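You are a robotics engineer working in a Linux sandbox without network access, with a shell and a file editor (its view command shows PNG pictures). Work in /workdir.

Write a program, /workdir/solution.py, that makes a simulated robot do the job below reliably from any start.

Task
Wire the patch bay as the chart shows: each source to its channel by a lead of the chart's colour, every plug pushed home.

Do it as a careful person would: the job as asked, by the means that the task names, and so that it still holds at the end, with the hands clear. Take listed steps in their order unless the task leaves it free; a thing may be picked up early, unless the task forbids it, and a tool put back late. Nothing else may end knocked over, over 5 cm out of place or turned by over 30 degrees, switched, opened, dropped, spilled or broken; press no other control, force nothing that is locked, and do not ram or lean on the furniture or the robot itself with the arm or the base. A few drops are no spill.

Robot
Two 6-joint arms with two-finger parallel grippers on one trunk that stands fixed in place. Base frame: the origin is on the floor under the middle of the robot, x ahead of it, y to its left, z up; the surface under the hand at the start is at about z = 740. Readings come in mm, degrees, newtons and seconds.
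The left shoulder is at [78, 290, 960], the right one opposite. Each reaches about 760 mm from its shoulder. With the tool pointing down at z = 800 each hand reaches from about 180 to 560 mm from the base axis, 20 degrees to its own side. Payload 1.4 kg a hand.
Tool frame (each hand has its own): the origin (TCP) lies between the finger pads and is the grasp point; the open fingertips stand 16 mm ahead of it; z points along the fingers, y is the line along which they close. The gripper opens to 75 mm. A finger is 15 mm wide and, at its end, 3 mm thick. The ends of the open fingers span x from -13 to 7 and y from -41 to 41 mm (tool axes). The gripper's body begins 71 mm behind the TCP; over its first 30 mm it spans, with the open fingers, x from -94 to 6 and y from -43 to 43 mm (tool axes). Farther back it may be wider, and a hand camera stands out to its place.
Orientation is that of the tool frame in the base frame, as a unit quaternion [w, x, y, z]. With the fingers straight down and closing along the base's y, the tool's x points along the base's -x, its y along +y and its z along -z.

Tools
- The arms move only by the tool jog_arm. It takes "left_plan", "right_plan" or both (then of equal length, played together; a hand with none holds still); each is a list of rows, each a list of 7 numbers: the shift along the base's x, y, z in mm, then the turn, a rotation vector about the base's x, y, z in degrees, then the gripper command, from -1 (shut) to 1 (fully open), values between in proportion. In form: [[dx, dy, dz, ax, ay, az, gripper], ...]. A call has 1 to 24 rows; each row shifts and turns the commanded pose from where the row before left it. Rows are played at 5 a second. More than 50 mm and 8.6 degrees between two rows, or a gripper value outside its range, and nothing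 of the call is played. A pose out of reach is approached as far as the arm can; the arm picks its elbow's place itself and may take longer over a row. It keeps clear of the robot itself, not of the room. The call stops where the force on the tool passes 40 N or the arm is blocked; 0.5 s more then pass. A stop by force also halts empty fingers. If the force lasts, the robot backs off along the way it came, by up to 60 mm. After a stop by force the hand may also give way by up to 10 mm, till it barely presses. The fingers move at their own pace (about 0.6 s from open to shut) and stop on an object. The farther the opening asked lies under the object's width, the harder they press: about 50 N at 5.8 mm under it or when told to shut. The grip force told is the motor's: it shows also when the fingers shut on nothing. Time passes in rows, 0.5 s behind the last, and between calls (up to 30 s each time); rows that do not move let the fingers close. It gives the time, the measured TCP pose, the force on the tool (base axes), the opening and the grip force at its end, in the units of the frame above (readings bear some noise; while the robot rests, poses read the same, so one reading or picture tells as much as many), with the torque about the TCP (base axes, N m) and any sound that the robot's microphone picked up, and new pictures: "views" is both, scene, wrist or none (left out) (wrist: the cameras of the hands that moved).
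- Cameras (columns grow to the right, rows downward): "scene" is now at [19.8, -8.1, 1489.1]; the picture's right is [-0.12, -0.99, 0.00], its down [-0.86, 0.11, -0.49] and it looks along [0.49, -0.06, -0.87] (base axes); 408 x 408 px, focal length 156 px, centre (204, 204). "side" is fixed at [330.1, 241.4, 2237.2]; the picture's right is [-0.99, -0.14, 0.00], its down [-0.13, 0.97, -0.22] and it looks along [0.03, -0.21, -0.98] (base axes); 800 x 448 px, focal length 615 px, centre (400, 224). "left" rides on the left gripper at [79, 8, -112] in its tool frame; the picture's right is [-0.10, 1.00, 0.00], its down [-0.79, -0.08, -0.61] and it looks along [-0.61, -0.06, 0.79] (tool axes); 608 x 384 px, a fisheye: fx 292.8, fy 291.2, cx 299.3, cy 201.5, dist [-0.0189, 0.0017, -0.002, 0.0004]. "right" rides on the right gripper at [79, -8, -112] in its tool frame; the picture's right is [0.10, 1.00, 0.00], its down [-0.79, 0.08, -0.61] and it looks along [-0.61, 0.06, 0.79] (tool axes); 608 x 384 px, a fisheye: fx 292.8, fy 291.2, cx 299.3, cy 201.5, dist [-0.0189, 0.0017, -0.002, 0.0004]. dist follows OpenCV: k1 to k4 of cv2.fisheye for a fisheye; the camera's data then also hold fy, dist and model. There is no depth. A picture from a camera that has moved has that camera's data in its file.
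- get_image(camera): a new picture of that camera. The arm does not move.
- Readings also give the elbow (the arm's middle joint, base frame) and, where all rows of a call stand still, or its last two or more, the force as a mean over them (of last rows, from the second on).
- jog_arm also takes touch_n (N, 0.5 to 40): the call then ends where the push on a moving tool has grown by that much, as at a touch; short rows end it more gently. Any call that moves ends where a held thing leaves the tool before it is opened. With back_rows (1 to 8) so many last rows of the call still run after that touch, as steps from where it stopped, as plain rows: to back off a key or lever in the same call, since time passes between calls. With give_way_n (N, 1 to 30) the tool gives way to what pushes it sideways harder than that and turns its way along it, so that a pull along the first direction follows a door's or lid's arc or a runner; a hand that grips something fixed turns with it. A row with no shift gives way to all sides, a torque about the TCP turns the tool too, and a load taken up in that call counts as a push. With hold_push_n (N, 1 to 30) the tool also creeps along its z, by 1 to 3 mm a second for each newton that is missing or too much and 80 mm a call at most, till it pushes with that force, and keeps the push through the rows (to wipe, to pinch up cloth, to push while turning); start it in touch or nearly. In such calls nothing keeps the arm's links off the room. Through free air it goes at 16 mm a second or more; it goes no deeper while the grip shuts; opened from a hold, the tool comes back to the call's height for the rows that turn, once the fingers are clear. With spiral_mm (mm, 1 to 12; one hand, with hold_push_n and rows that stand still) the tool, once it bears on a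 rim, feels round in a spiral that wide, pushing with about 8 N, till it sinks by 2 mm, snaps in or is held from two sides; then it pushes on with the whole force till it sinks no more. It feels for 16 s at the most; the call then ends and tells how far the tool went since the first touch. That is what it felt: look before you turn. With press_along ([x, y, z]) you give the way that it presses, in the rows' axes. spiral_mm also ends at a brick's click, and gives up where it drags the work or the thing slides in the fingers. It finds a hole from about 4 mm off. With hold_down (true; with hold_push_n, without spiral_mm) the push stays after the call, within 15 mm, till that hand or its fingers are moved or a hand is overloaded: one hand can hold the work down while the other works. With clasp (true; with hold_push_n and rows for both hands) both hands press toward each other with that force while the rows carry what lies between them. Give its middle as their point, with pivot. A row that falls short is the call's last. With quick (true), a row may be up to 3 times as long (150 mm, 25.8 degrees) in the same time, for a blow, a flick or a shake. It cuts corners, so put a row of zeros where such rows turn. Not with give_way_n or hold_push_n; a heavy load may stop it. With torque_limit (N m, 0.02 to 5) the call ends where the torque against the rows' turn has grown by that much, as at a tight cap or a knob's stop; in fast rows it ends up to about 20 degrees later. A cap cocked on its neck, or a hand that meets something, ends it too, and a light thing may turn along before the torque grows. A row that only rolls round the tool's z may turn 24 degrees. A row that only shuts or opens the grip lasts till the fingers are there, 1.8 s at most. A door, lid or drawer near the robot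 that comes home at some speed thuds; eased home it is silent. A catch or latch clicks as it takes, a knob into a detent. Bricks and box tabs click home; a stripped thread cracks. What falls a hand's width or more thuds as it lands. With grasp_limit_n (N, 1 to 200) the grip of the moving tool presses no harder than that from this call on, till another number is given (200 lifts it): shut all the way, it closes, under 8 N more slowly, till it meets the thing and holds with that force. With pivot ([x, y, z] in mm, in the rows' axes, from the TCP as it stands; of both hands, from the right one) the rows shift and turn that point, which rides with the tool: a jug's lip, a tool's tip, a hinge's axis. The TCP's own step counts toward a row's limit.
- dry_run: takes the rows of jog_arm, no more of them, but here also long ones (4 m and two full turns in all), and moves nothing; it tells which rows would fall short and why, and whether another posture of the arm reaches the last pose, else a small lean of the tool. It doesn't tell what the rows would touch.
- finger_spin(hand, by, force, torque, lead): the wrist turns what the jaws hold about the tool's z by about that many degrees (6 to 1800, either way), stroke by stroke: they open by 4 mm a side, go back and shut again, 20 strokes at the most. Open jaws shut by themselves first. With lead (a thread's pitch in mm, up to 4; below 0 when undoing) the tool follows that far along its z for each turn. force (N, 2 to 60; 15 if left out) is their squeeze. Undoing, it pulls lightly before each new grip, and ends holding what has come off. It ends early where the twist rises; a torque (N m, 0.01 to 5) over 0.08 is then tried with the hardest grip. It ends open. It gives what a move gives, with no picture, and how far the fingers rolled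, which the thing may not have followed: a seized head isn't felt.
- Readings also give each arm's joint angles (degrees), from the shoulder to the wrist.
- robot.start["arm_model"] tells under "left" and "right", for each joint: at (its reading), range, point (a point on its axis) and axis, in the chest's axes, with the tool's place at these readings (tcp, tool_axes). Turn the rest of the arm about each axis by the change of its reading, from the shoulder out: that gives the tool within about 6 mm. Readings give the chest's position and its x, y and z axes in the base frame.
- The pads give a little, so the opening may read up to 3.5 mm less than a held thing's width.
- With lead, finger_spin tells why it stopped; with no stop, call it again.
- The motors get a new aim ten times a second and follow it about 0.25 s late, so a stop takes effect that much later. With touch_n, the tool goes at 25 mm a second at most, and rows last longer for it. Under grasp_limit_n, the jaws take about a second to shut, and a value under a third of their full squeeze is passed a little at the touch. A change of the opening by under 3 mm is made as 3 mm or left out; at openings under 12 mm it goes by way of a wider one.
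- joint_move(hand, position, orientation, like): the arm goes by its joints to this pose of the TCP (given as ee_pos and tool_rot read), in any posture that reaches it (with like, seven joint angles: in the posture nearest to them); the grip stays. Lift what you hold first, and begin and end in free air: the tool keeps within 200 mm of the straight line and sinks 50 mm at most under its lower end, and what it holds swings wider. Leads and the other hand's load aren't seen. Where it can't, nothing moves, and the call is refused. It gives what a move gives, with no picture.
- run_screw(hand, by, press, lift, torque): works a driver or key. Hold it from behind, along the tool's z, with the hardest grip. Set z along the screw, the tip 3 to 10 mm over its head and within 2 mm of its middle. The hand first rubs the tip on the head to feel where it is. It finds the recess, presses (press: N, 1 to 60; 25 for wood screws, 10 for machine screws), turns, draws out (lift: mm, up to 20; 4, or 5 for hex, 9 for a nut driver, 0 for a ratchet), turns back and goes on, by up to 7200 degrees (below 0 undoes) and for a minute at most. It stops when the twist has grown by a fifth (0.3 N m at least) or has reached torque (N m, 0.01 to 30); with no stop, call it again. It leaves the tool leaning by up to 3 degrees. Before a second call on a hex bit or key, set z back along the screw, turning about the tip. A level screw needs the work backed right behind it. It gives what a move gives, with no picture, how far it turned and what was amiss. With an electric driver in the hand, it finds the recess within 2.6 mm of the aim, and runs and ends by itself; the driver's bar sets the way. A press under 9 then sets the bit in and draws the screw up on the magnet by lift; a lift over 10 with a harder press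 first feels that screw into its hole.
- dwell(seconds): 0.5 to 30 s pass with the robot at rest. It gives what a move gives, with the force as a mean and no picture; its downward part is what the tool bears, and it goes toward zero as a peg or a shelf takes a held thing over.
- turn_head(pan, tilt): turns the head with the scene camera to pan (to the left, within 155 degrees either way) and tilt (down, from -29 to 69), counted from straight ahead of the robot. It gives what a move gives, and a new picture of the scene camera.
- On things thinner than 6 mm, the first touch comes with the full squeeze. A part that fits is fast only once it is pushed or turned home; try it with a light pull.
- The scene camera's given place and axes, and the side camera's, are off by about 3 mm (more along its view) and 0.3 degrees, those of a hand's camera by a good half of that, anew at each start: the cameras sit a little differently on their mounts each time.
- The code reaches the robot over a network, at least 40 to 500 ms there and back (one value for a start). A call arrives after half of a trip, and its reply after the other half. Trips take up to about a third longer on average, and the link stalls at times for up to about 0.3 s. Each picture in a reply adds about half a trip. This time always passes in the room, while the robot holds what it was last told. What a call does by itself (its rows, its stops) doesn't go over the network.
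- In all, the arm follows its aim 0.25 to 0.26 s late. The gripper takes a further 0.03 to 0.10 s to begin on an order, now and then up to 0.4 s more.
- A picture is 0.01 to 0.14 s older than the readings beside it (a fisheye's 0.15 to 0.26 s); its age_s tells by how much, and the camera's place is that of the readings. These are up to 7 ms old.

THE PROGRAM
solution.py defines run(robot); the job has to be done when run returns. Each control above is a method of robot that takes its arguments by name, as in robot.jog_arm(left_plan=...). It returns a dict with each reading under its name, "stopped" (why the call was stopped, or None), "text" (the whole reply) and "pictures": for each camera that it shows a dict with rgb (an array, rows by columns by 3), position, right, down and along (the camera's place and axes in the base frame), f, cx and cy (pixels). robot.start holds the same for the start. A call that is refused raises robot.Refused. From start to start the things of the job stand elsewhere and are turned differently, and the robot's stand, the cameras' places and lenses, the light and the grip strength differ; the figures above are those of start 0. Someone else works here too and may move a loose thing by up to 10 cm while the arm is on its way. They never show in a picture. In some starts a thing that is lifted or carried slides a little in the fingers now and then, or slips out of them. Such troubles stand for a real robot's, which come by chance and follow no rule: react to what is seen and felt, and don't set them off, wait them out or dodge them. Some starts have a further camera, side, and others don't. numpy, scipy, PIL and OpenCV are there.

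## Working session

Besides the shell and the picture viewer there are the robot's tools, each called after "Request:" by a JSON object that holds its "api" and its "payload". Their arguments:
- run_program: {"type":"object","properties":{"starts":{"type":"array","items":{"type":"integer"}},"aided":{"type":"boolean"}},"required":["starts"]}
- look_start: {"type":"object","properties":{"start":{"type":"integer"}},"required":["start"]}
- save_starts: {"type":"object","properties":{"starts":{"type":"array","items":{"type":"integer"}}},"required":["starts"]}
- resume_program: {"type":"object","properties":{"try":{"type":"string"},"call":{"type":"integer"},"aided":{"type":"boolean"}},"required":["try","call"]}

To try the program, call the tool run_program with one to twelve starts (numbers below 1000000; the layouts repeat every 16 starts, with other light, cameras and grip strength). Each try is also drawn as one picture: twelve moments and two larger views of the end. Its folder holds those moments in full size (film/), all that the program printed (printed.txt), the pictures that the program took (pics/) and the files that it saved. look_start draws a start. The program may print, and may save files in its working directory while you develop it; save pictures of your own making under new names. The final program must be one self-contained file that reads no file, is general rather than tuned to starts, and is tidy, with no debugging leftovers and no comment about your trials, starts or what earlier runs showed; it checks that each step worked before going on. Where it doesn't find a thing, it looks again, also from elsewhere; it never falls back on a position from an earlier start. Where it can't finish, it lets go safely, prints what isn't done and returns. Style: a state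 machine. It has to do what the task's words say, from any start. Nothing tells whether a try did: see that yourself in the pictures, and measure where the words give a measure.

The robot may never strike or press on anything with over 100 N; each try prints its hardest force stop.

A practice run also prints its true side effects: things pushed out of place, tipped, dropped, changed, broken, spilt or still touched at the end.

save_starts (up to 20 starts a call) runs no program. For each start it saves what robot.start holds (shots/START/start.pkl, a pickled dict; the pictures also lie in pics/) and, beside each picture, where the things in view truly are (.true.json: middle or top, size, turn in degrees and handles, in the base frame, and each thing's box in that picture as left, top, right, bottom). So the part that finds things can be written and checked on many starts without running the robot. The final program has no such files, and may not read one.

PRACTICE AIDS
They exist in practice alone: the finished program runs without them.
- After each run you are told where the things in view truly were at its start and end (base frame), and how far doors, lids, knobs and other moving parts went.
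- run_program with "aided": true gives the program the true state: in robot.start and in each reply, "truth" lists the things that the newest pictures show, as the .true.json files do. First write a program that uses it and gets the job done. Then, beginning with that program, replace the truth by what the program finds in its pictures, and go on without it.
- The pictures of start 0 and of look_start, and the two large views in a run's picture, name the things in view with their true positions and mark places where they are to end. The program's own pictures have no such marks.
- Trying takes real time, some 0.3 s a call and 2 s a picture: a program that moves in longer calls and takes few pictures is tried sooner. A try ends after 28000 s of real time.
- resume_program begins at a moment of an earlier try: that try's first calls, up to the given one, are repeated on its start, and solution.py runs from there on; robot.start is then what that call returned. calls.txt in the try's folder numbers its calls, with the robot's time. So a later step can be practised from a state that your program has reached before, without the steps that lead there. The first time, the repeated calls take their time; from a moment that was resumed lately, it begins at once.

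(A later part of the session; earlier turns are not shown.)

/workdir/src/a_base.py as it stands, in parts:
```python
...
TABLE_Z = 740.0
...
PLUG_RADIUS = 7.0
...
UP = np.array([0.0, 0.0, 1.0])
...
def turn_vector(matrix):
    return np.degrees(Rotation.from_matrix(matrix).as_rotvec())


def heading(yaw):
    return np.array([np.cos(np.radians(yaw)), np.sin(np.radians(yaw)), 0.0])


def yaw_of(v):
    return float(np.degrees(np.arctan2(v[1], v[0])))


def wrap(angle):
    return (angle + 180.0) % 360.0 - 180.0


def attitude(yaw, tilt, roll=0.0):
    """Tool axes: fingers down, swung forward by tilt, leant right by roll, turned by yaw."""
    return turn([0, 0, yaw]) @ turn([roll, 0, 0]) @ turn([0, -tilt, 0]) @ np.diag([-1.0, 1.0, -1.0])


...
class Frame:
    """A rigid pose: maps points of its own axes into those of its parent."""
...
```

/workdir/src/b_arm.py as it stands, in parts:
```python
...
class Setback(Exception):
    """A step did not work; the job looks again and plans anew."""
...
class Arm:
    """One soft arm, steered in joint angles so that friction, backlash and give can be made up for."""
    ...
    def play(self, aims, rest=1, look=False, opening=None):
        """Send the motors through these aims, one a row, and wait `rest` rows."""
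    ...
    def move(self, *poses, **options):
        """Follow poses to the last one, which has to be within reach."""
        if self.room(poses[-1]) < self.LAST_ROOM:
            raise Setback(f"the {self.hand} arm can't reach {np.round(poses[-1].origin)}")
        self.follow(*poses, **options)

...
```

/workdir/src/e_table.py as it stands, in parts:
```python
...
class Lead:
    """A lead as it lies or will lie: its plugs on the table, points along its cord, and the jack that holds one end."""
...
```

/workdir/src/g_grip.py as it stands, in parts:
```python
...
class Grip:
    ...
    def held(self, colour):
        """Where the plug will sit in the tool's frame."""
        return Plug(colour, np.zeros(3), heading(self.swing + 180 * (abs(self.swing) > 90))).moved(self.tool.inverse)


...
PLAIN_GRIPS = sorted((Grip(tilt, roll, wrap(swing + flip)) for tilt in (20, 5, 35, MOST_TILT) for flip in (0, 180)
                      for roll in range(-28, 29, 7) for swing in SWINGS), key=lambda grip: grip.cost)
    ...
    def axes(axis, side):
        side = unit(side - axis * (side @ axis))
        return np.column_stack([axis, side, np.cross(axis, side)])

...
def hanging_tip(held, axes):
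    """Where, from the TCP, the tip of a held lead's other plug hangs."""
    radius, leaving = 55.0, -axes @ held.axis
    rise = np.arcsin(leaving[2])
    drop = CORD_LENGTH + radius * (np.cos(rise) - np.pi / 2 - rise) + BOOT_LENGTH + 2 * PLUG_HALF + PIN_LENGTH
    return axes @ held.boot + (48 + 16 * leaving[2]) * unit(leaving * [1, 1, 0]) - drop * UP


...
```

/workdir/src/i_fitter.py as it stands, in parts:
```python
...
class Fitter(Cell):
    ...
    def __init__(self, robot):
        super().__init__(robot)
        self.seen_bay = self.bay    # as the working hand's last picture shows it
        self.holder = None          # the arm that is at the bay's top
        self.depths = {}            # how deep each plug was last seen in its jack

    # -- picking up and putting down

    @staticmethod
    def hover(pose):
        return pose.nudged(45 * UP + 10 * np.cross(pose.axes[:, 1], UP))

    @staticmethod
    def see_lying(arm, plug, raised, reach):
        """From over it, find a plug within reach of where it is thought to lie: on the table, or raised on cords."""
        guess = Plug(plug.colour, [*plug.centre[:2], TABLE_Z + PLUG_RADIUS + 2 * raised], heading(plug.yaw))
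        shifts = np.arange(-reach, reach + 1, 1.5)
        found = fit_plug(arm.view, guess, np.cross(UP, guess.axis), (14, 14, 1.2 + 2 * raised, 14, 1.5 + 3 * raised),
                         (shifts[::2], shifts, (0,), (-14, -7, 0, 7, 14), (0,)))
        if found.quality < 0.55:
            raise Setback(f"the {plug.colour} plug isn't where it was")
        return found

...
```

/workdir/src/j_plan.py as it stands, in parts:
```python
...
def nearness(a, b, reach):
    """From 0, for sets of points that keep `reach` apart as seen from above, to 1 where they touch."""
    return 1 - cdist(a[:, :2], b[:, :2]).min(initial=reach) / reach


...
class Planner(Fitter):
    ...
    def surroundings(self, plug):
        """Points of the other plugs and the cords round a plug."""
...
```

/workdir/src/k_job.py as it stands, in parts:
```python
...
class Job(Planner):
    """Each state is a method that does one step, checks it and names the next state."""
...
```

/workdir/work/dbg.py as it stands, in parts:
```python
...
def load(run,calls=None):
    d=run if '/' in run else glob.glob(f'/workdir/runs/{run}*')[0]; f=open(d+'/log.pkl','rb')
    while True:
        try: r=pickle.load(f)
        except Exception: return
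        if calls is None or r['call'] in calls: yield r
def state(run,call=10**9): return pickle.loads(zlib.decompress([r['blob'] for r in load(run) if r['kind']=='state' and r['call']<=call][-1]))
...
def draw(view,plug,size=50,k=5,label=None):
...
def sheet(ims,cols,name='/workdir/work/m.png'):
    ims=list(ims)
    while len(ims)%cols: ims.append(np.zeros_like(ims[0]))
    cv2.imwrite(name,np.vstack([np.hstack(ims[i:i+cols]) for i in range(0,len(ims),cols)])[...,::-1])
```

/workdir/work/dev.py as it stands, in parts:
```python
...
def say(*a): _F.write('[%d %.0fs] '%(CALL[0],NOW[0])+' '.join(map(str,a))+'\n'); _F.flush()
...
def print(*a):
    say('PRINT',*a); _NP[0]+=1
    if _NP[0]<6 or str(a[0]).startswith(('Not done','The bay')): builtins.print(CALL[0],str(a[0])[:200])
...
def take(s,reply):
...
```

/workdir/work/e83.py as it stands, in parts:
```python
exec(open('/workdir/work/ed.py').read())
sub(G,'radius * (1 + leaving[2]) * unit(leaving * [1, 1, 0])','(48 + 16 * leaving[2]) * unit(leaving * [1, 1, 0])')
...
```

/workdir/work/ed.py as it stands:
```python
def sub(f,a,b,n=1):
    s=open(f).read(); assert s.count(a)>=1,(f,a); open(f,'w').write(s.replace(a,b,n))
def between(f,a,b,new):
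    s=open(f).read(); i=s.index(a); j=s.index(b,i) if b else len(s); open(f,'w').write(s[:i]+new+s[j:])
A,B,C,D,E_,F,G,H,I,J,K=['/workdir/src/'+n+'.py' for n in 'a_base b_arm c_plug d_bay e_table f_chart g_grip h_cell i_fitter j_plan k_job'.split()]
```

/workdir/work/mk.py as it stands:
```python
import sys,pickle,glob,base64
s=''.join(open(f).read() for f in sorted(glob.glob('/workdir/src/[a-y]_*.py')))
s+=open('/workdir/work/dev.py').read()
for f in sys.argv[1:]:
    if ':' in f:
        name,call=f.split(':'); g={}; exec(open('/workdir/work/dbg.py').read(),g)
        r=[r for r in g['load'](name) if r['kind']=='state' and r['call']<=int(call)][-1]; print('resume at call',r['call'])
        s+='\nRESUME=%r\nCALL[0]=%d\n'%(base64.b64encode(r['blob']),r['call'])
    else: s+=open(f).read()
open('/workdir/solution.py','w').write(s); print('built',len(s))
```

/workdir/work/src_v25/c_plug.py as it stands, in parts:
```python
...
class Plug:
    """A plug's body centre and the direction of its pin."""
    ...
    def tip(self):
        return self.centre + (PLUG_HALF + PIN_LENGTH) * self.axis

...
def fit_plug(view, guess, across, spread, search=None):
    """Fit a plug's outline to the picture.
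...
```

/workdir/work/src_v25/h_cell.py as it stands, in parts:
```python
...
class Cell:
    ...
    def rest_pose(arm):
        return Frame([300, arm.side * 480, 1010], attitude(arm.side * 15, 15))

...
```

View /workdir/work/m.png

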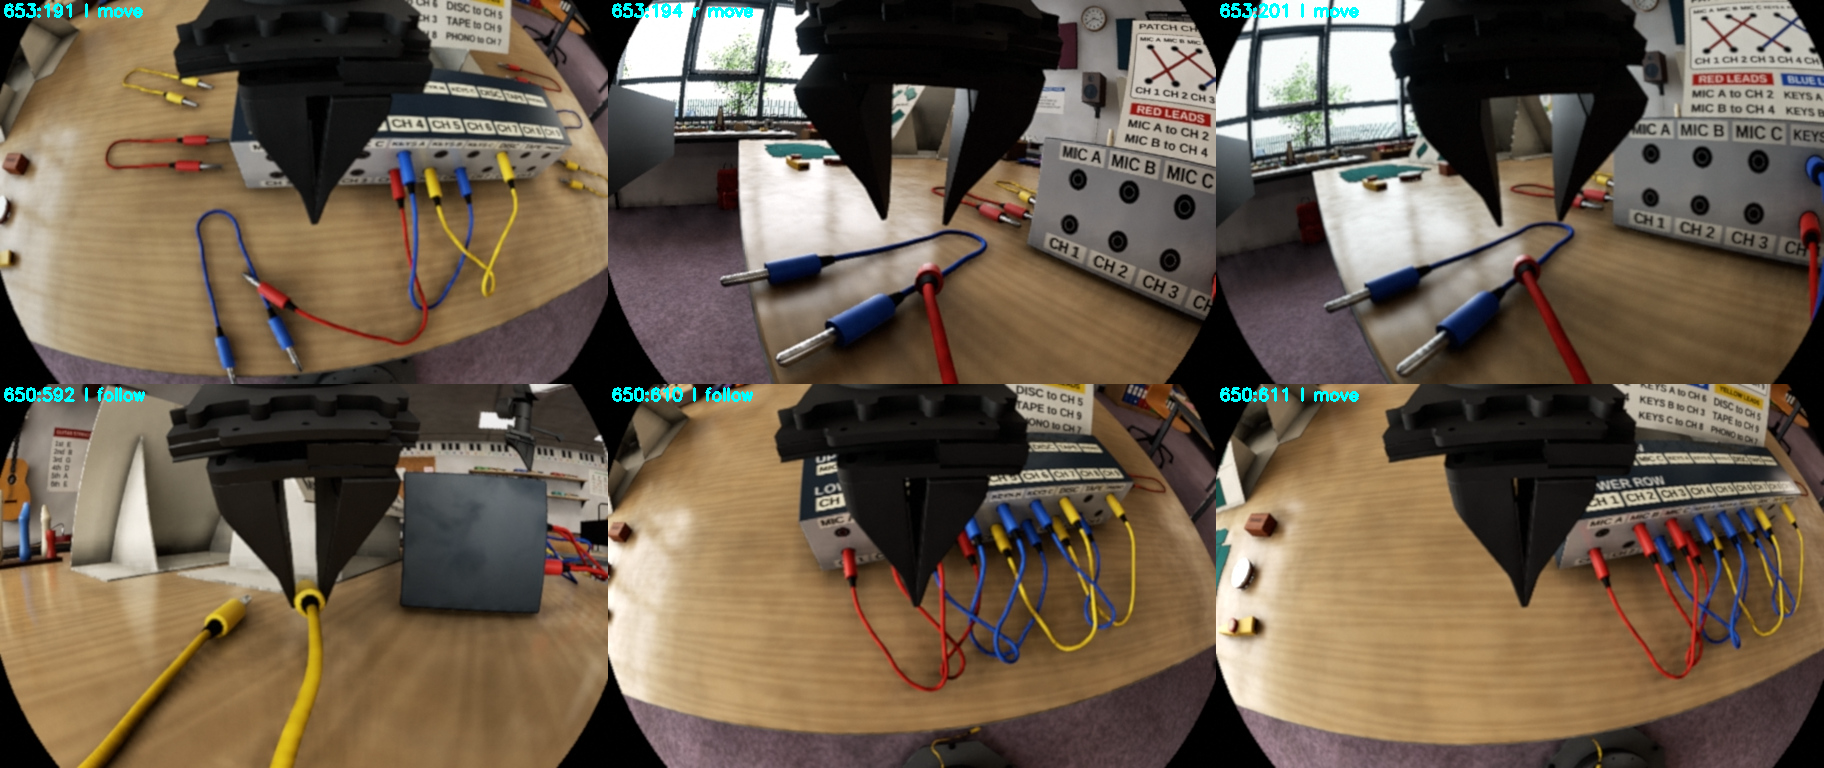

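```bash
cd /workdir && awk -F'[[ ]' '$2>=476 && $2<=586' runs/028_start650/out.txt | grep -E "   l |PRINT" | cut -c1-230
```

```text
[487 1314s]   l seat/hold_bay/move/follow [559.6 -45.7 895. ] [-61.4  39.7  -0.5] lag [ 0.5  0.7  0.5 -0.   1.2  0.3] F [-9.6, 6.7, -1.2] w 0.0   
[488 1316s]   l seat/hold_bay/move/follow [563.8 -48.6 862.9] [-61.4  40.6   0.2] lag [ 0.4  1.1  3.4 -2.7  1.  -1.2] F [2.6, -0.9, 7.0] w 0.0   
[489 1318s]   l seat_state/seat/hold_bay/press [563.6 -48.1 856.6] [-61.3  40.4   0.3] lag [-0.1  9.4  4.5 13.6  4.5 -0.7] F [-0.1, 0.7, 20.5] w 0.0   
[492 1329s] PRINT SEAT: the right arm: stopped in row 10 (right hand): the arm was blocked; the commanded pose is now the measured one
[495 1334s]   l recover_state/let_go_bay/relax [568.6 -48.7 863.2] [-61.8  41.3   2.2] lag [-0. -0.  0.  0. -0. -0.] F [-5.3, 4.2, 0.5] w 0.0   
[496 1335s]   l recover_state/let_go_bay/relax [568.3 -49.  863.2] [-61.8  41.2   2.2] lag [-0. -0.  0. -0. -0. -0.] F [-5.7, 2.8, 0.0] w 0.0   
[497 1340s]   l recover_state/let_go_bay/move/follow [291.9 487.4 998.9] [14.  12.6  0.2] lag [ 0.8 -0.1 -2.   1.1  0.5  0. ] F [-3.6, -3.8, -3.6] w 0.0   
[535 1432s]   l seat/hold_bay/move/follow [554.2 -22.4 885.2] [-61.5  38.1  -0.6] lag [ 0.4  0.9 -1.3  0.1  0.6  0.6] F [-9.1, 5.7, -1.0] w 0.0   
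[536 1434s]   l seat/hold_bay/move/follow [556.6 -26.2 861.6] [-61.6  39.8  -0.7] lag [ 0.5  2.1  1.6 -3.  -0.3  0.3] F [1.7, 1.3, 8.3] w 0.0   
[537 1435s]   l seat_state/seat/hold_bay/press [553.5 -28.4 853.7] [-60.3  40.   -2.9] lag [-0.   9.5  4.8 13.9  5.4 -0.6] F [-1.8, 0.1, 23.8] w 0.0   
[540 1449s] PRINT SEAT: the right arm: stopped in row 17 (right hand): the arm was blocked; the commanded pose is now the measured one
[543 1454s]   l recover_state/let_go_bay/relax [558.7 -29.7 862.9] [-61.1  41.1  -1. ] lag [-0.  0. -0.  0. -0. -0.] F [0.3, 0.2, 1.9] w 0.0   
[544 1455s]   l recover_state/let_go_bay/relax [558.8 -30.4 862.6] [-61.   41.2  -1. ] lag [-0.1 -0.  -0.   0.1 -0.  -0. ] F [-2.0, 1.3, 1.3] w 0.0   
[545 1460s]   l recover_state/let_go_bay/move/follow [291.  484.7 997.3] [15.5 11.7  0.4] lag [ 0.2 -0.2 -2.2  0.8  0.  -0.4] F [-2.1, -3.9, -2.4] w 0.0   
[569 1519s]   l seat/hold_bay/move/follow [552.6  80.1 881.5] [-86.9  36.6  -0.4] lag [ 0.   1.2 -2.5 -0.6 -0.7  1.1] F [-9.6, 3.0, -1.6] w 0.0   
[570 1521s]   l seat/hold_bay/move/follow [546.9  80.8 860.2] [-84.1  39.9  -4. ] lag [ 0.2  2.6  0.4 -3.9 -0.1 -0.2] F [2.5, 1.6, 9.9] w 0.0   
[571 1522s]   l seat_state/seat/hold_bay/press [545.7  79.3 849.3] [-84.5  39.8  -5. ] lag [ 0.2  9.8  6.6  4.9 11.8 -0.1] F [-5.6, 2.4, 30.1] w 0.0   
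[574 1534s] PRINT SEAT: the right arm: stopped in row 10 (right hand): the arm was blocked; the commanded pose is now the measured one
[577 1539s]   l recover_state/let_go_bay/relax [549.8  78.3 861. ] [-84.8  40.5  -3.3] lag [-0.  0. -0.  0. -0. -0.] F [-1.6, 2.2, 3.7] w 0.0   
[578 1540s]   l recover_state/let_go_bay/relax [549.8  78.4 860.9] [-84.8  40.5  -3.3] lag [0. 0. 0. 0. 0. 0.] F [-0.7, 1.9, 3.6] w 0.0   
[579 1546s]   l recover_state/let_go_bay/move/follow [290.8 484.9 993.9] [15.6 13.1 -1.1] lag [ 1.3  0.3 -3.7  2.3  1.6  1.7] F [-1.9, -3.6, -2.1] w 0.0   
[584 1568s]   l pick_state/travel/move/follow [446.9 309.3 891.8] [-54.   43.1  -2.7] lag [ 0.7 -0.2 -2.1  0.4 -2.3 -1.1] F [-3.8, -0.9, -0.8] w 31.9   
[585 1572s]   l pick_state/travel/move/follow [643.5 299.  793.5] [-59.2  46.1  -1.1] lag [ 0.6 -0.3  2.5 -3.1  0.2  1.2] F [-0.79, 0.61, 1.84] w 31.9 PIC  
[586 1574s]   l pick_state/pick/shut_at/settle [637.  303.9 763.3] [-59.6  46.2  -0.9] lag [-0.3 -0.8  3.3 -3.5 -1.6  1.7] F [-2.3, -0.9, 3.0] w 31.9   
```

```bash
cd /workdir && cat > work/t90.py <<'E'
# drift of the reckoned aim in free air: cartesian size of aim - reading at resting travel ends
exec(open('/workdir/work/dbg.py').read())
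import re
for d in sorted(glob.glob('/workdir/runs/%s_*'%sys.argv[1])):
    out=[]
    for l in open(d+'/out.txt'):
        m=re.match(r'\[(\d+) \d+s\]   (\w) (\S+) .* lag \[([^\]]*)\].*PIC',l)
        if m and 'travel' in m[3]:
            lag=np.array(m[4].split(),float); r=np.abs(lag)/Arm.FRICTION
            if r.max()>3.2: out.append('%s%s:j%d=%.1f'%(m[1],m[2],r.argmax()+1,lag[r.argmax()]))
    print(d[-3:],len(out),' '.join(out[:22]))
E
timeout 200 python3 work/t90.py 028
```

```text
640 2 318r:j3=4.7 392l:j5=-2.7
641 8 191l:j5=-2.4 192l:j5=-2.4 272r:j6=-1.8 274l:j4=-3.5 313r:j6=-3.2 368r:j3=3.4 416r:j5=-4.0 417r:j6=-2.9
642 4 282r:j5=-2.2 286r:j6=-1.8 334r:j3=-3.1 335r:j3=-4.1
643 1 685l:j5=-2.8
646 6 235l:j5=-2.4 236l:j5=-2.2 266l:j3=-3.6 525r:j3=4.4 570l:j3=-3.2 603l:j3=3.8
647 5 513l:j3=-2.9 515l:j5=3.0 538l:j3=-3.3 699r:j3=4.4 750l:j3=-3.0
649 0 
650 38 500r:j6=1.9 502r:j3=4.1 550r:j4=-2.7 585l:j4=-3.1 610l:j3=-5.1 611l:j5=2.2 617r:j3=3.9 619l:j4=4.4 621l:j3=-3.3 622l:j3=-4.5 625r:j3=3.3 630l:j5=2.5 631l:j5=2.4 634r:j3=3.4 639l:j5=2.2 640l:j5=2.2 641l:j3=4.9 642l:j3=7.1 644r:j3=3.5 645r:j3=3.4 663l:j3=-3.8 664l:j5=2.2
651 4 191l:j4=2.6 495l:j3=-4.2 590r:j3=-3.6 701l:j4=2.7
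652 4 327l:j3=3.2 343l:j3=-3.2 693l:j4=-2.6 816r:j3=-3.8
653 2 457l:j5=-2.7 529r:j4=-2.8
654 3 247l:j4=2.6 283l:j3=7.6 475l:j3=-5.5
```

```bash
cd /workdir && cat > work/x_jm.py <<'E'

def run(robot):
    job=Job(robot)
    def jm(arm):
        pose=arm.chain.pose(arm.aim); x,y,z,w=Rotation.from_matrix(pose.axes).as_quat()
        like=np.insert(arm.aim,2,0.0)
        try: r=robot.joint_move(hand=arm.hand,position=pose.origin.tolist(),orientation=[w,x,y,z],like=like.tolist())
        except robot.Refused as e: say('REFUSED',e); return
        SENDER[0]=arm; arm.take(r); say('JM',r['text'].split('\n')[-3:], r['t'])
    def off(arm,tag):
        a,b=arm.chain.pose(arm.aim),arm.chain.pose(arm.reading); say('OFF',tag,a.origin-b.origin,turn_vector(a.axes@b.axes.T))
    for arm in job.arms:
        s=arm.side
        poses=[job.rest_pose(arm),Frame([400,s*200,900],attitude(0,42)),Frame([350,s*300,930],attitude(0,-10)),Frame([480,s*250,1080],attitude(0,55))]
        def tour(tag):
            for p in poses: arm.move(p); off(arm,tag)
        tour('clean')
        jm(arm); off(arm,'jm'); arm.play([]); off(arm,'rest'); tour('after jm')
        robot.jog_arm(**{arm.hand+'_plan':[[15,-10,12,2,-3,2,1]]})
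        tour('offset')
        arm.move(poses[1]); off(arm,'before'); jm(arm); off(arm,'jm'); arm.play([]); off(arm,'rest'); tour('after jm')
        arm.move(poses[0])
E
python3 work/mk.py work/x_jm.py; grep -l joint_move work/*.py work/*/*.py 2>/dev/null
```

```text
built 129840
work/x_jm.py
```

Request:
{"api": "run_program", "payload": {"starts": [650,1,2], "aided": true}}

```text
start 650: the program ran to its end; ended at 120 s after 46 calls; force stops 0; side effects: none; picture: runs/029_start650/film.png
truly, at the start (base frame, mm): red patch lead middle [524.0, 401.0, 747.0]; red patch plug middle [567.0, 307.0, 747.0], turned -151.0 degrees; red patch plug middle [528.0, 299.0, 748.0], turned -163.0 degrees; red patch lead middle [445.0, -248.0, 743.0]; red patch plug middle [452.0, -141.0, 747.0], turned 126.0 degrees; red patch plug middle [413.0, -146.0, 747.0], turned 132.0 degrees; red patch lead middle [663.0, -417.0, 743.0]; red patch plug middle [677.0, -310.0, 747.0], turned 23.0 degrees; red patch plug middle [645.0, -313.0, 747.0], turned 7.0 degrees; blue patch lead middle [379.0, 346.0, 745.0]; blue patch plug middle [384.0, 240.0, 747.0], turned 174.0 degrees; blue patch plug middle [353.0, 242.0, 747.0], turned 175.0 degrees; blue patch lead middle [575.0, -373.0, 743.0]; blue patch plug middle [595.0, -268.0, 747.0], turned 12.0 degrees; blue patch plug middle [555.0, -268.0, 747.0], turned 110.0 degrees; blue patch lead middle [399.0, -20.0, 743.0]
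truly, at the end (base frame, mm): red patch lead middle [524.0, 401.0, 747.0]; red patch plug middle [567.0, 307.0, 747.0], turned -151.0 degrees; red patch plug middle [528.0, 299.0, 748.0], turned -163.0 degrees; red patch lead middle [445.0, -248.0, 743.0]; red patch plug middle [452.0, -141.0, 747.0], turned 126.0 degrees; red patch plug middle [413.0, -146.0, 747.0], turned 132.0 degrees; red patch lead middle [663.0, -417.0, 743.0]; red patch plug middle [677.0, -310.0, 747.0], turned 23.0 degrees; red patch plug middle [645.0, -313.0, 747.0], turned 7.0 degrees; blue patch lead middle [379.0, 346.0, 745.0]; blue patch plug middle [384.0, 240.0, 747.0], turned 174.0 degrees; blue patch plug middle [353.0, 242.0, 747.0], turned 175.0 degrees; blue patch lead middle [575.0, -373.0, 743.0]; blue patch plug middle [595.0, -268.0, 747.0], turned 12.0 degrees; blue patch plug middle [555.0, -268.0, 747.0], turned 110.0 degrees; blue patch lead middle [399.0, -20.0, 743.0]

start 1: the program ran to its end; ended at 115 s after 46 calls; force stops 0; side effects: none; picture: runs/029_start1/film.png
truly, at the start (base frame, mm): red patch lead middle [426.0, 184.0, 743.0]; red patch plug middle [405.0, 87.0, 747.0], turned 150.0 degrees; red patch plug middle [366.0, 94.0, 747.0], turned -6.0 degrees; red patch lead middle [319.0, -396.0, 743.0]; red patch plug middle [284.0, -295.0, 747.0], turned 157.0 degrees; red patch plug middle [249.0, -315.0, 747.0], turned 135.0 degrees; red patch lead middle [571.0, -467.0, 743.0]; red patch plug middle [617.0, -370.0, 747.0], turned 112.0 degrees; red patch plug middle [578.0, -360.0, 747.0], turned 90.0 degrees; blue patch lead middle [303.0, 188.0, 743.0]; blue patch plug middle [282.0, 83.0, 747.0], turned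 -10.0 degrees; blue patch plug middle [245.0, 98.0, 747.0], turned 100.0 degrees; blue patch lead middle [503.0, -485.0, 743.0]; blue patch plug middle [499.0, -378.0, 747.0], turned 35.0 degrees; blue patch plug middle [460.0, -387.0, 747.0], turned 90.0 degrees; blue patch lead middle [395.0, -260.0, 743.0]
truly, at the end (base frame, mm): red patch lead middle [426.0, 184.0, 743.0]; red patch plug middle [405.0, 87.0, 747.0], turned 150.0 degrees; red patch plug middle [366.0, 94.0, 747.0], turned -6.0 degrees; red patch lead middle [319.0, -396.0, 743.0]; red patch plug middle [284.0, -295.0, 747.0], turned 157.0 degrees; red patch plug middle [249.0, -315.0, 747.0], turned 135.0 degrees; red patch lead middle [571.0, -467.0, 743.0]; red patch plug middle [617.0, -370.0, 747.0], turned 112.0 degrees; red patch plug middle [578.0, -360.0, 747.0], turned 90.0 degrees; blue patch lead middle [303.0, 188.0, 743.0]; blue patch plug middle [282.0, 83.0, 747.0], turned -10.0 degrees; blue patch plug middle [245.0, 98.0, 747.0], turned 100.0 degrees; blue patch lead middle [503.0, -485.0, 743.0]; blue patch plug middle [499.0, -378.0, 747.0], turned 35.0 degrees; blue patch plug middle [460.0, -387.0, 747.0], turned 90.0 degrees; blue patch lead middle [395.0, -260.0, 743.0]

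start 2: the program ran to its end; ended at 119 s after 46 calls; force stops 0; side effects: none; picture: runs/029_start2/film.png
truly, at the start (base frame, mm): red patch lead middle [484.0, 257.0, 746.0]; red patch plug middle [518.0, 157.0, 747.0], turned -157.0 degrees; red patch plug middle [483.0, 156.0, 748.0], turned -163.0 degrees; red patch lead middle [344.0, -415.0, 743.0]; red patch plug middle [333.0, -308.0, 747.0], turned 178.0 degrees; red patch plug middle [295.0, -323.0, 747.0], turned 30.0 degrees; red patch lead middle [675.0, -512.0, 743.0]; red patch plug middle [644.0, -409.0, 747.0], turned 147.0 degrees; red patch plug middle [608.0, -428.0, 747.0], turned 173.0 degrees; blue patch lead middle [327.0, 243.0, 743.0]; blue patch plug middle [340.0, 137.0, 747.0], turned 94.0 degrees; blue patch plug middle [300.0, 140.0, 747.0], turned 142.0 degrees; blue patch lead middle [513.0, -564.0, 743.0]; blue patch plug middle [535.0, -459.0, 747.0], turned 14.0 degrees; blue patch plug middle [495.0, -459.0, 747.0], turned 108.0 degrees; blue patch lead middle [310.0, -149.0, 743.0]
truly, at the end (base frame, mm): red patch lead middle [484.0, 257.0, 746.0]; red patch plug middle [518.0, 157.0, 747.0], turned -157.0 degrees; red patch plug middle [483.0, 156.0, 748.0], turned -163.0 degrees; red patch lead middle [344.0, -415.0, 743.0]; red patch plug middle [333.0, -308.0, 747.0], turned 178.0 degrees; red patch plug middle [295.0, -323.0, 747.0], turned 30.0 degrees; red patch lead middle [675.0, -512.0, 743.0]; red patch plug middle [644.0, -409.0, 747.0], turned 147.0 degrees; red patch plug middle [608.0, -428.0, 747.0], turned 173.0 degrees; blue patch lead middle [327.0, 243.0, 743.0]; blue patch plug middle [340.0, 137.0, 747.0],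 turned 94.0 degrees; blue patch plug middle [300.0, 140.0, 747.0], turned 142.0 degrees; blue patch lead middle [513.0, -564.0, 743.0]; blue patch plug middle [535.0, -459.0, 747.0], turned 14.0 degrees; blue patch plug middle [495.0, -459.0, 747.0], turned 108.0 degrees; blue patch lead middle [310.0, -149.0, 743.0]
```

```bash
cd /workdir && grep -E "OFF|JM|REF|jm" runs/029_start650/out.txt | cut -c1-250 | head -60; grep -E "   l " runs/029_start650/out.txt | sed 's/.*lag/lag/' | cut -c1-40 | paste - - - -
```

```text
[1 2s] OFF clean [-1.1  0.9  2.9] [-0.  -1.3 -1. ]
[2 5s] OFF clean [ 1.2 -0.1 -6.4] [-0.2  0.2 -0.6]
[3 8s] OFF clean [ 1.1 -4.3 -0.9] [-0.5  0.7  0.4]
[4 12s] OFF clean [-0.4  0.8  5.8] [-0.6 -1.2  0.3]
[5 12s]   r jm [ 478.7 -250.  1078.3] [ 0.2 55.1 -0.1] lag [ 0.4 -0.7  0.1 -0.4  0.6 -0.5] F [2.9, -0.5, 0.6] w 75.0   
[5 12s] JM ['right_elbow: [60.1, -299.8, 1223.0]', 'chest position: [-0.0, -0.0, 959.9]', 'chest axes: [[1.0, 0.0, 0.0], [0.0, 1.0, 0.0], [0.0, 0.0, 1.0]]'] 12.5
[5 12s] OFF jm [-0.9  0.9  5.5] [-0.6 -1.   0.2]
[6 13s] OFF rest [-0.9  0.9  5.5] [-0.6 -1.   0.2]
[7 16s] OFF after jm [ 0.4 -4.6 -0.5] [-0.2  0.6  0.3]
[8 19s] OFF after jm [-0.9 -0.1 -5.5] [-0.1  0.3 -0.6]
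[9 22s] OFF after jm [ 1.5 -0.6 -1.2] [0.7 0.9 0.3]
[10 26s] OFF after jm [-0.8  0.2  5.2] [-0.7 -1.5  0.4]
[11 30s] OFF offset [-15.5   3.5 -14.4] [-2.1  4.4 -0. ]
[12 33s] OFF offset [-15.4   9.7 -18.8] [-2.4  3.6 -1.7]
[13 36s] OFF offset [-14.    7.9 -13.2] [-2.8  3.9  1.3]
[14 39s] OFF offset [-16.3  12.8  -4.9] [-1.6  1.5 -2.2]
[15 42s] OFF before [-15.8  10.3 -19.5] [-2.4  3.7 -1.9]
[16 43s]   r jm [ 406.3 -195.1  900.5] [ 1.  43.8  0.8] lag [0.4 0.7 0.3 1.2 1.3 1.1] F [-1.0, -1.8, 0.6] w 75.0   
[16 43s] JM ['right_elbow: [69.0, -296.0, 1224.2]', 'chest position: [-0.0, -0.0, 959.9]', 'chest axes: [[1.0, 0.0, 0.0], [0.0, 1.0, 0.0], [0.0, 0.0, 1.0]]'] 43.1
[16 43s] OFF jm [-6.2 -3.1 -7.9] [-1.   1.7 -1.3]
[17 44s] OFF rest [-4.7 -1.4 -6.8] [-0.6  1.3 -0.7]
[18 47s] OFF after jm [ 1.2 -4.1  1.5] [-0.4  0.7  0.4]
[19 50s] OFF after jm [-0.1  0.3 -5.7] [-0.2  0.1 -0.4]
[20 53s] OFF after jm [ 1.6 -3.6 -1.6] [-0.5  0.8  0.2]
[21 57s] OFF after jm [-2.5  1.   4.2] [-0.8 -1.3  0.3]
[23 63s] OFF clean [5.2 4.3 1.8] [ 0.1 -1.1 -0.2]
[24 66s] OFF clean [ 0.4  1.3 -6.1] [0.4 0.3 0.7]
[25 68s] OFF clean [ 1.3  3.9 -1.7] [ 0.6  1.  -0.5]
[26 72s] OFF clean [-2.6 -0.2  5.7] [ 0.6 -1.4 -0.2]
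[27 73s]   l jm [ 479.9  249.3 1078.2] [-0.1 54.8  0.1] lag [ 0.4 -1.2  0.7 -0.7  0.6 -0.5] F [4.8, 0.5, 3.6] w 75.0   
[27 73s] JM ['right_elbow: [83.9, -317.9, 1224.0]', 'chest position: [-0.0, -0.0, 959.9]', 'chest axes: [[1.0, 0.0, 0.0], [0.0, 1.0, 0.0], [0.0, 0.0, 1.0]]'] 73.0
[27 73s] OFF jm [-2.3 -0.2  5.6] [ 0.6 -1.3 -0.2]
[28 74s] OFF rest [-2.3 -0.3  5.5] [ 0.6 -1.3 -0.2]
[29 77s] OFF after jm [-1.2  3.9  0.5] [ 0.4  0.8 -0.3]
[30 80s] OFF after jm [-2.2 -1.7 -4.5] [0.4 0.2 0.7]
[31 83s] OFF after jm [-0.3  4.8  0.4] [ 0.5  1.1 -0.4]
[32 86s] OFF after jm [-0.3  0.3  4.2] [ 0.6 -1.5 -0.2]
[33 90s] OFF offset [-17.3  12.5 -11.1] [-3.2  3.  -0.4]
[34 93s] OFF offset [-15.9   9.3 -21.4] [-2.2  2.9 -0.8]
[35 96s] OFF offset [-14.6  11.1 -13.3] [-3.2  4.   0.9]
[36 100s] OFF offset [-15.7   8.4  -6. ] [-2.2  1.4 -1.8]
[37 102s] OFF before [-18.6   6.5 -21. ] [-3.   3.5 -1.7]
[38 104s]   l jm [395.7 194.1 886.2] [ 2.2 40.  -0.9] lag [-0.4 -1.1  0.8 -0.8 -1.5 -0.4] F [2.5, -2.8, 0.6] w 75.0   
[38 104s] JM ['right_elbow: [83.9, -317.9, 1224.0]', 'chest position: [-0.0, -0.0, 959.9]', 'chest axes: [[1.0, 0.0, 0.0], [0.0, 1.0, 0.0], [0.0, 0.0, 1.0]]'] 103.5
[38 104s] OFF jm [-0.9 -1.4  2.6] [-1.2 -0.6 -0.9]
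[39 104s] OFF rest [-0.   1.   3.2] [-0.6 -0.9 -0.3]
[40 108s] OFF after jm [0.7 1.5 1.1] [-0.9 -0.  -0.5]
[41 110s] OFF after jm [ 0.2 -1.1 -4.9] [ 0.3 -0.3  0.5]
[42 114s] OFF after jm [ 0.2  4.5 -0.2] [ 0.6  0.7 -0.2]
[43 117s] OFF after jm [ 0.7 -0.   4.4] [ 0.6 -1.5 -0. ]
lag [-0.4  0.7 -1.1 -0.5 -0.7 -0.5] F [-	lag [ 0.   1.1  0.3 -0.9  0.6  0.4] F [0	lag [-0.3  1.2 -1.   0.8  0.7 -0.6] F [-	lag [ 0.4 -1.4  1.  -1.   0.6 -0.6] F [3
lag [ 0.4 -1.2  0.7 -0.7  0.6 -0.5] F [4	lag [ 0.4 -1.2  0.7 -0.8  0.6 -0.5] F [4	lag [-0.3  0.7 -0.9  0.6  0.7 -0.7] F [-	lag [ 0.8  0.5  0.5 -0.4  1.1  1. ] F [0
lag [-0.4  0.9 -1.   1.2  0.7 -0.8] F [-	lag [ 0.2 -1.   1.  -1.5  0.5 -0.7] F [3	lag [-4.4  2.3 -0.3  2.6 -2.  -4.4] F [-	lag [-2.3 -0.9  4.9 -2.3 -4.4 -0.4] F [0
lag [-3.3  0.8  3.2 -0.1 -2.8 -2.8] F [-	lag [-2.6 -3.3  3.5  0.7 -5.  -0.4] F [5	lag [-2.4 -1.3  5.  -1.8 -5.8 -0.5] F [-	lag [-0.4 -1.1  0.8 -0.8 -1.5 -0.4] F [2
lag [-0.4 -1.1  0.9 -0.9 -0.7 -0.4] F [3	lag [-0.6  0.9 -1.2  1.  -1.  -0.9] F [-	lag [ 0.5  0.7  0.6 -1.4  1.   0.6] F [-	lag [-0.4  0.7 -0.7  0.7  0.7 -0.5] F [-
lag [ 0.3 -0.8  0.8 -1.5  0.8 -0.5] F [3	lag [-0.2  0.4  0.   0.2  0.4 -0.6] F [-		
```

```bash
cd /workdir && cat > work/t91.py <<'E'
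exec(open('/workdir/work/dbg.py').read())
job=state('028_start650',582); print(job.bay.origin,yaw_of(job.bay.axes[:,0]),job.table)
for r in load('028_start650',set(range(584,606))):
    if r['kind']=='call':
        a=job.left; A,B=a.chain.pose(r['aim']),a.chain.pose(r['reading']); print(r['call'],A.origin-B.origin,turn_vector(A.axes@B.axes.T), 'tip',r['pose'].origin+hanging_tip(PLAIN_GRIPS[0].held('red'),r['pose'].axes))
print(job.bay([-115,-32,0]),job.bay([-115,269,0]))
E
timeout 250 python3 work/t91.py; ls runs/028_start650/film; grep -n "sound" runs/028_start650/out.txt | cut -c1-100 | head; sed -n 598,612p runs/028_start650/calls.txt | cut -c1-200
```

```text
[507.26 -10.51 740.  ] 3.2263965053833408 [[ 345.45 -485.15]
 [ 680.27  424.56]]
584 [11.51 -8.27 14.42] [-1.31 -2.98 -2.19] tip [414.77 350.77 543.5 ]
585 [ 0.91 -5.87 -7.14] [-0.16 -0.24  0.35] tip [616.87 342.31 443.  ]
586 [-1.23 -2.08 -3.31] [-1.95 -0.3   0.95] tip [610.81 347.4  412.76]
587 [ 2.67 -0.98  0.39] [-1.23 -1.23  1.06] tip [606.42 346.23 409.03]
588 [ 2.2  -6.98  2.62] [-1.2  -1.56  0.21] tip [616.33 346.59 412.59]
589 [-11.05  -3.58 -16.63] [0.04 2.23 0.18] tip [615.2  342.98 409.93]
590 [-13.15  -4.58 -16.23] [-0.32  2.85  0.17] tip [617.92 344.7  409.48]
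591 [ 7.14 -4.38 31.25] [ 0.41 -2.44  0.89] tip [606.11 340.54 418.25]
592 [ 7.72 -4.04 30.96] [ 0.33 -2.78  0.84] tip [605.53 337.91 427.9 ]
593 [ 1.15 -1.87 22.24] [ 0.47 -1.55  0.21] tip [601.91 339.35 464.03]
594 [ 8.84  3.3  17.21] [ 0.16 -2.48  1.72] tip [592.44 343.1  523.18]
595 [10.49  3.87 19.56] [ 0.48 -3.19  2.32] tip [575.73 343.24 567.28]
596 [ 7.51  2.5  15.04] [ 0.41 -2.34  2.89] tip [560.78 346.05 625.8 ]
597 [12.01 -4.   20.04] [ 0.97 -3.57  1.04] tip [377.21 237.63 811.13]
598 [ 4.84 -4.27 15.1 ] [-0.19 -2.11  1.24] tip [406.78 -77.58 762.94]
599 [ 4.14 -8.27  7.09] [ 0.53 -1.74 -0.73] tip [ 407.5  -101.28  731.1 ]
600 [ 9.99  1.83 12.78] [ 2.18 -1.45  2.53] tip [346.38  37.02 593.02]
601 [5.08 5.25 8.59] [ 3.28  2.01 -0.07] tip [358.16 188.37 440.44]
602 [ 8.38  1.91 -4.32] [ 1.59 -0.5   1.56] tip [357.23 192.11 404.26]
603 [-0.2 -0.1 -0.2] [0.06 1.55 0.73] tip [360.12 195.36 405.34]
604 [-5.9  1.3 -0.7] [0.22 2.97 1.5 ] tip [365.87 194.05 405.87]
605 [ 8.61 -3.4  20.44] [0.39 0.32 1.38] tip [361.07 190.45 440.91]
[394.24 -48.93 740.  ] [377.3  251.59 740.  ]
00_0s.png
01_57s.png
02_122s.png
03_253s.png
04_394s.png
05_611s.png
06_847s.png
07_1048s.png
08_1293s.png
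09_1764s.png
10_2174s.png
11_2596s.png
598 1600.5 s jog_arm
599 1604.8 s jog_arm
600 1609.8 s jog_arm
601 1614.7 s jog_arm
602 1616.5 s jog_arm
603 1617.4 s jog_arm
604 1619.1 s jog_arm
605 1620.7 s jog_arm
606 1621.8 s jog_arm
607 1623.0 s jog_arm
608 1624.8 s jog_arm
609 1626.5 s jog_arm
610 1628.7 s jog_arm
611 1632.6 s jog_arm
612 1636.9 s jog_arm
```

```bash
cd /workdir && cat > work/t92.py <<'E'
# replay see_lying at all "isn't where it was" setbacks of a run set
exec(open('/workdir/work/dbg.py').read())
import re
ims=[]
for d in sorted(glob.glob('/workdir/runs/%s_*'%sys.argv[1])):
    calls=[int(m[1]) for m in re.finditer(r"\[(\d+) \d+s\] PRINT PICK: the \w+ plug isn't where",open(d+'/out.txt').read())]
    if not calls: continue
    blob=None
    for r in load(d):
        if r['call']>max(calls): break
        if r['kind']=='state' and r['call'] in calls:
            calls_=r['call']; job=pickle.loads(zlib.decompress(r['blob']))
            if job.state.name!='RECOVER': continue
            _,arm,plug,grip=job.current.hold
            raised = nearness(Lead(plug.colour, [plug]).points, job.surroundings(plug), 9) > 0
            guess = Plug(plug.colour, [*plug.centre[:2], TABLE_Z + PLUG_RADIUS + 2 * raised], heading(plug.yaw)); shifts=np.arange(-18,19,1.5)
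            f=fit_plug(arm.view, guess, np.cross(UP, guess.axis), (14, 14, 1.2 + 2 * raised, 14, 1.5 + 3 * raised),(shifts[::2], shifts, (0,), (-14, -7, 0, 7, 14), (0,)))
            print(d[-3:],r['call'],'raised',raised,'q %.2f'%f.quality,f.centre-guess.centre,round(wrap(f.yaw-plug.yaw)),'pitch %.0f'%np.degrees(f.axis[2]))
            ims.append(draw(arm.view,f,45,3,'%s:%d q%.2f'%(d[-3:],r['call'],f.quality)))
sheet(ims,6)
E
timeout 550 python3 work/t92.py 028
```

```text
640 508 raised False q 0.52 [ 4.8  19.42 -1.39] -7 pitch 0
642 679 raised False q 0.42 [ 0.15 20.27  1.34] -4 pitch -2
646 525 raised False q 0.36 [15.16  9.57  0.17] 12 pitch -3
647 506 raised False q 0.50 [12.47 19.28 -1.73] -2 pitch -1
650 237 raised False q 0.38 [ 2.75 -2.54 -0.46] -9 pitch -1
653 194 raised True q 0.40 [10.97 10.38  0.14] 5 pitch -3
653 201 raised True q 0.49 [-9.28 -9.52  7.83] 3 pitch -9
653 208 raised True q 0.45 [-5.59 -1.6  11.28] 4 pitch -8
653 215 raised True q 0.47 [-3.59 -4.95  5.37] 9 pitch -8
653 223 raised True q 0.46 [-2.75 13.5   1.09] -12 pitch -4
653 230 raised True q 0.51 [-4.7  -9.55  6.96] 4 pitch -10
653 248 raised True q 0.47 [ 1.34 12.89 -0.68] -3 pitch 4
653 255 raised True q 0.38 [ 3.52  9.39 -5.35] 2 pitch -0
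653 262 raised True q 0.44 [ 4.17 12.31  0.5 ] -6 pitch -2
653 269 raised True q 0.43 [ 7.6   2.07 -0.26] 14 pitch -5
654 511 raised False q 0.28 [11.88 21.06  0.85] 24 pitch 1
654 603 raised True q 0.49 [ -0.6  -15.51  -4.64] 7 pitch 4
```

View /workdir/work/m.png

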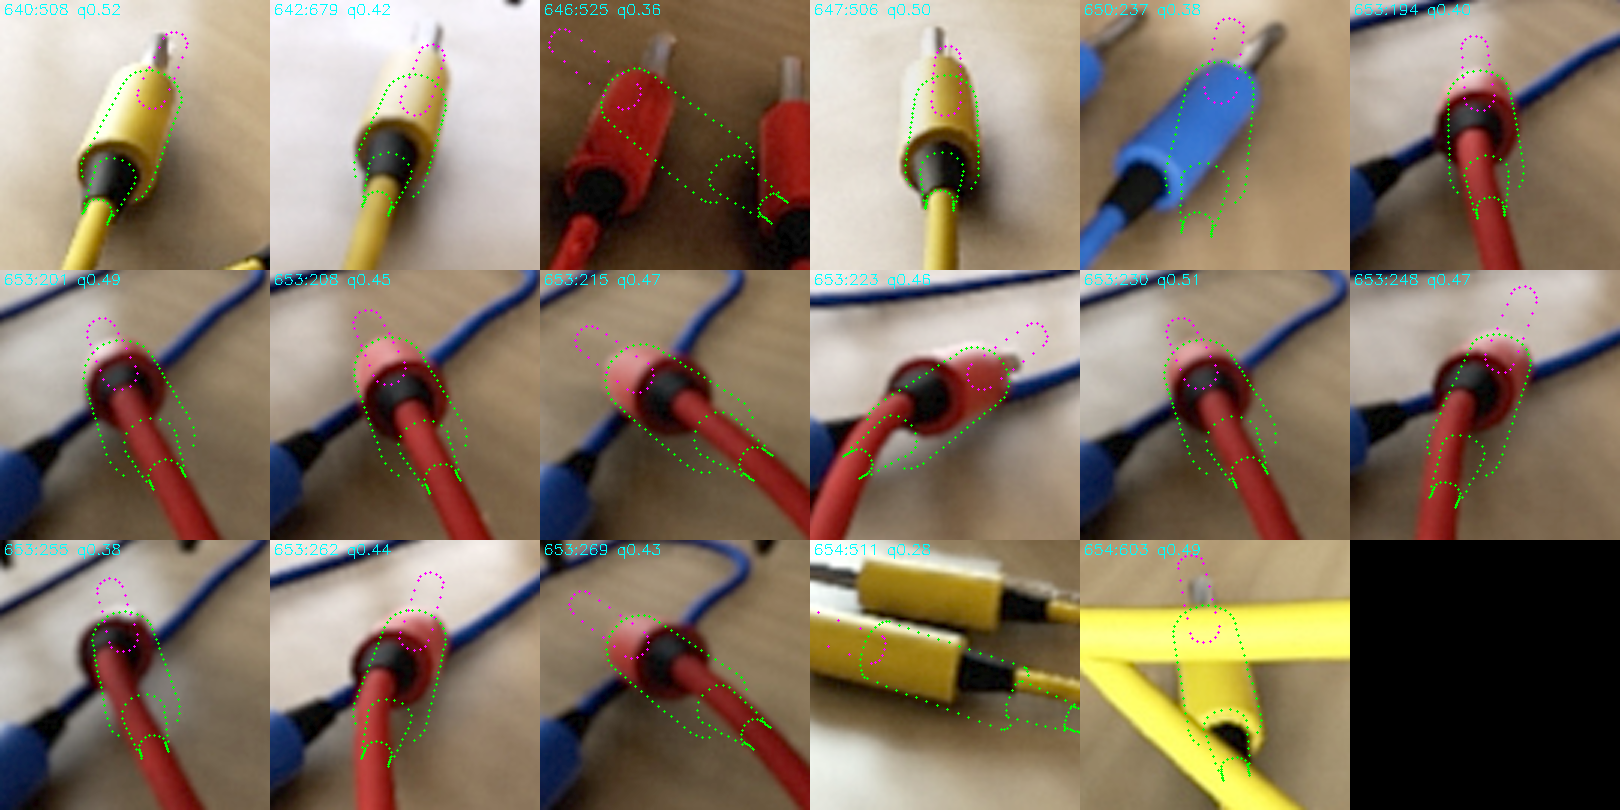

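```bash
cd /workdir && cp -r src work/src_v28 && python3 - <<'E'
exec(open('work/ed.py').read())
between(I,'''        """From over it, find a plug within reach''','''    @staticmethod
    def shut_at''','''        """From over it, find a plug within reach of where it is thought to lie: flat, raised on cords, or propped on its tip."""
        shifts = np.arange(-reach, reach + 1, 1.5)
        for lift, dip in ((2.0 * raised, 0.0), (8.0, 0.27)):
            guess = Plug(plug.colour, [*plug.centre[:2], TABLE_Z + PLUG_RADIUS + lift], heading(plug.yaw) - dip * UP)
            found = fit_plug(arm.view, guess, np.cross(UP, guess.axis), (14, 14, 3.2, 14, 4.5) if lift else (14, 14, 1.2, 14, 1.5),
                             (shifts[::2], shifts, (0,), (-14, -7, 0, 7, 14), (0,)))
            if found.quality > 0.55:
                return found
        raise Setback(f"the {plug.colour} plug isn't where it was")

''')
s=open('work/t92.py').read()
s=s.replace("TABLE_Z + PLUG_RADIUS + 2 * raised], heading(plug.yaw))","TABLE_Z + PLUG_RADIUS + 8], heading(plug.yaw)-0.27*UP)").replace("(14, 14, 1.2 + 2 * raised, 14, 1.5 + 3 * raised)","(14,14,3.2,14,4.5)")
open('work/t92.py','w').write(s)
E
timeout 550 python3 work/t92.py 028
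```

```text
640 508 raised False q 0.63 [-12.95   0.41   2.42] -1 pitch -12
642 679 raised False q 0.69 [-5.22  4.71  4.37] -1 pitch -5
646 525 raised False q 0.35 [  1.72 -23.75   6.46] -15 pitch -16
647 506 raised False q 0.47 [ 5.92 10.51 -8.09] -2 pitch -9
650 237 raised False q 0.49 [ 4.76  4.74 -1.58] -13 pitch -12
653 194 raised True q 0.74 [-4.79 -6.66 10.39] 0 pitch -21
653 201 raised True q 0.81 [-3.83 -0.59  1.13] -2 pitch -21
653 208 raised True q 0.76 [-7.49 -1.23  9.26] -3 pitch -20
653 215 raised True q 0.77 [-5.02 -2.17  2.45] -2 pitch -21
653 223 raised True q 0.74 [-3.51  6.89  2.23] -4 pitch -20
653 230 raised True q 0.80 [-1.43 -3.25  1.17] -2 pitch -21
653 248 raised True q 0.76 [-9.76 -3.24 10.48] -3 pitch -21
653 255 raised True q 0.63 [-5.83 -0.6   1.66] -2 pitch -21
653 262 raised True q 0.77 [-4.91 -2.85  8.82] -4 pitch -21
653 269 raised True q 0.74 [-5.01 -4.32  4.05] -4 pitch -21
654 511 raised False q 0.55 [ 9.81 31.09 -9.4 ] 24 pitch -9
654 603 raised True q 0.52 [-7.52  5.01 -3.25] 2 pitch -17
```

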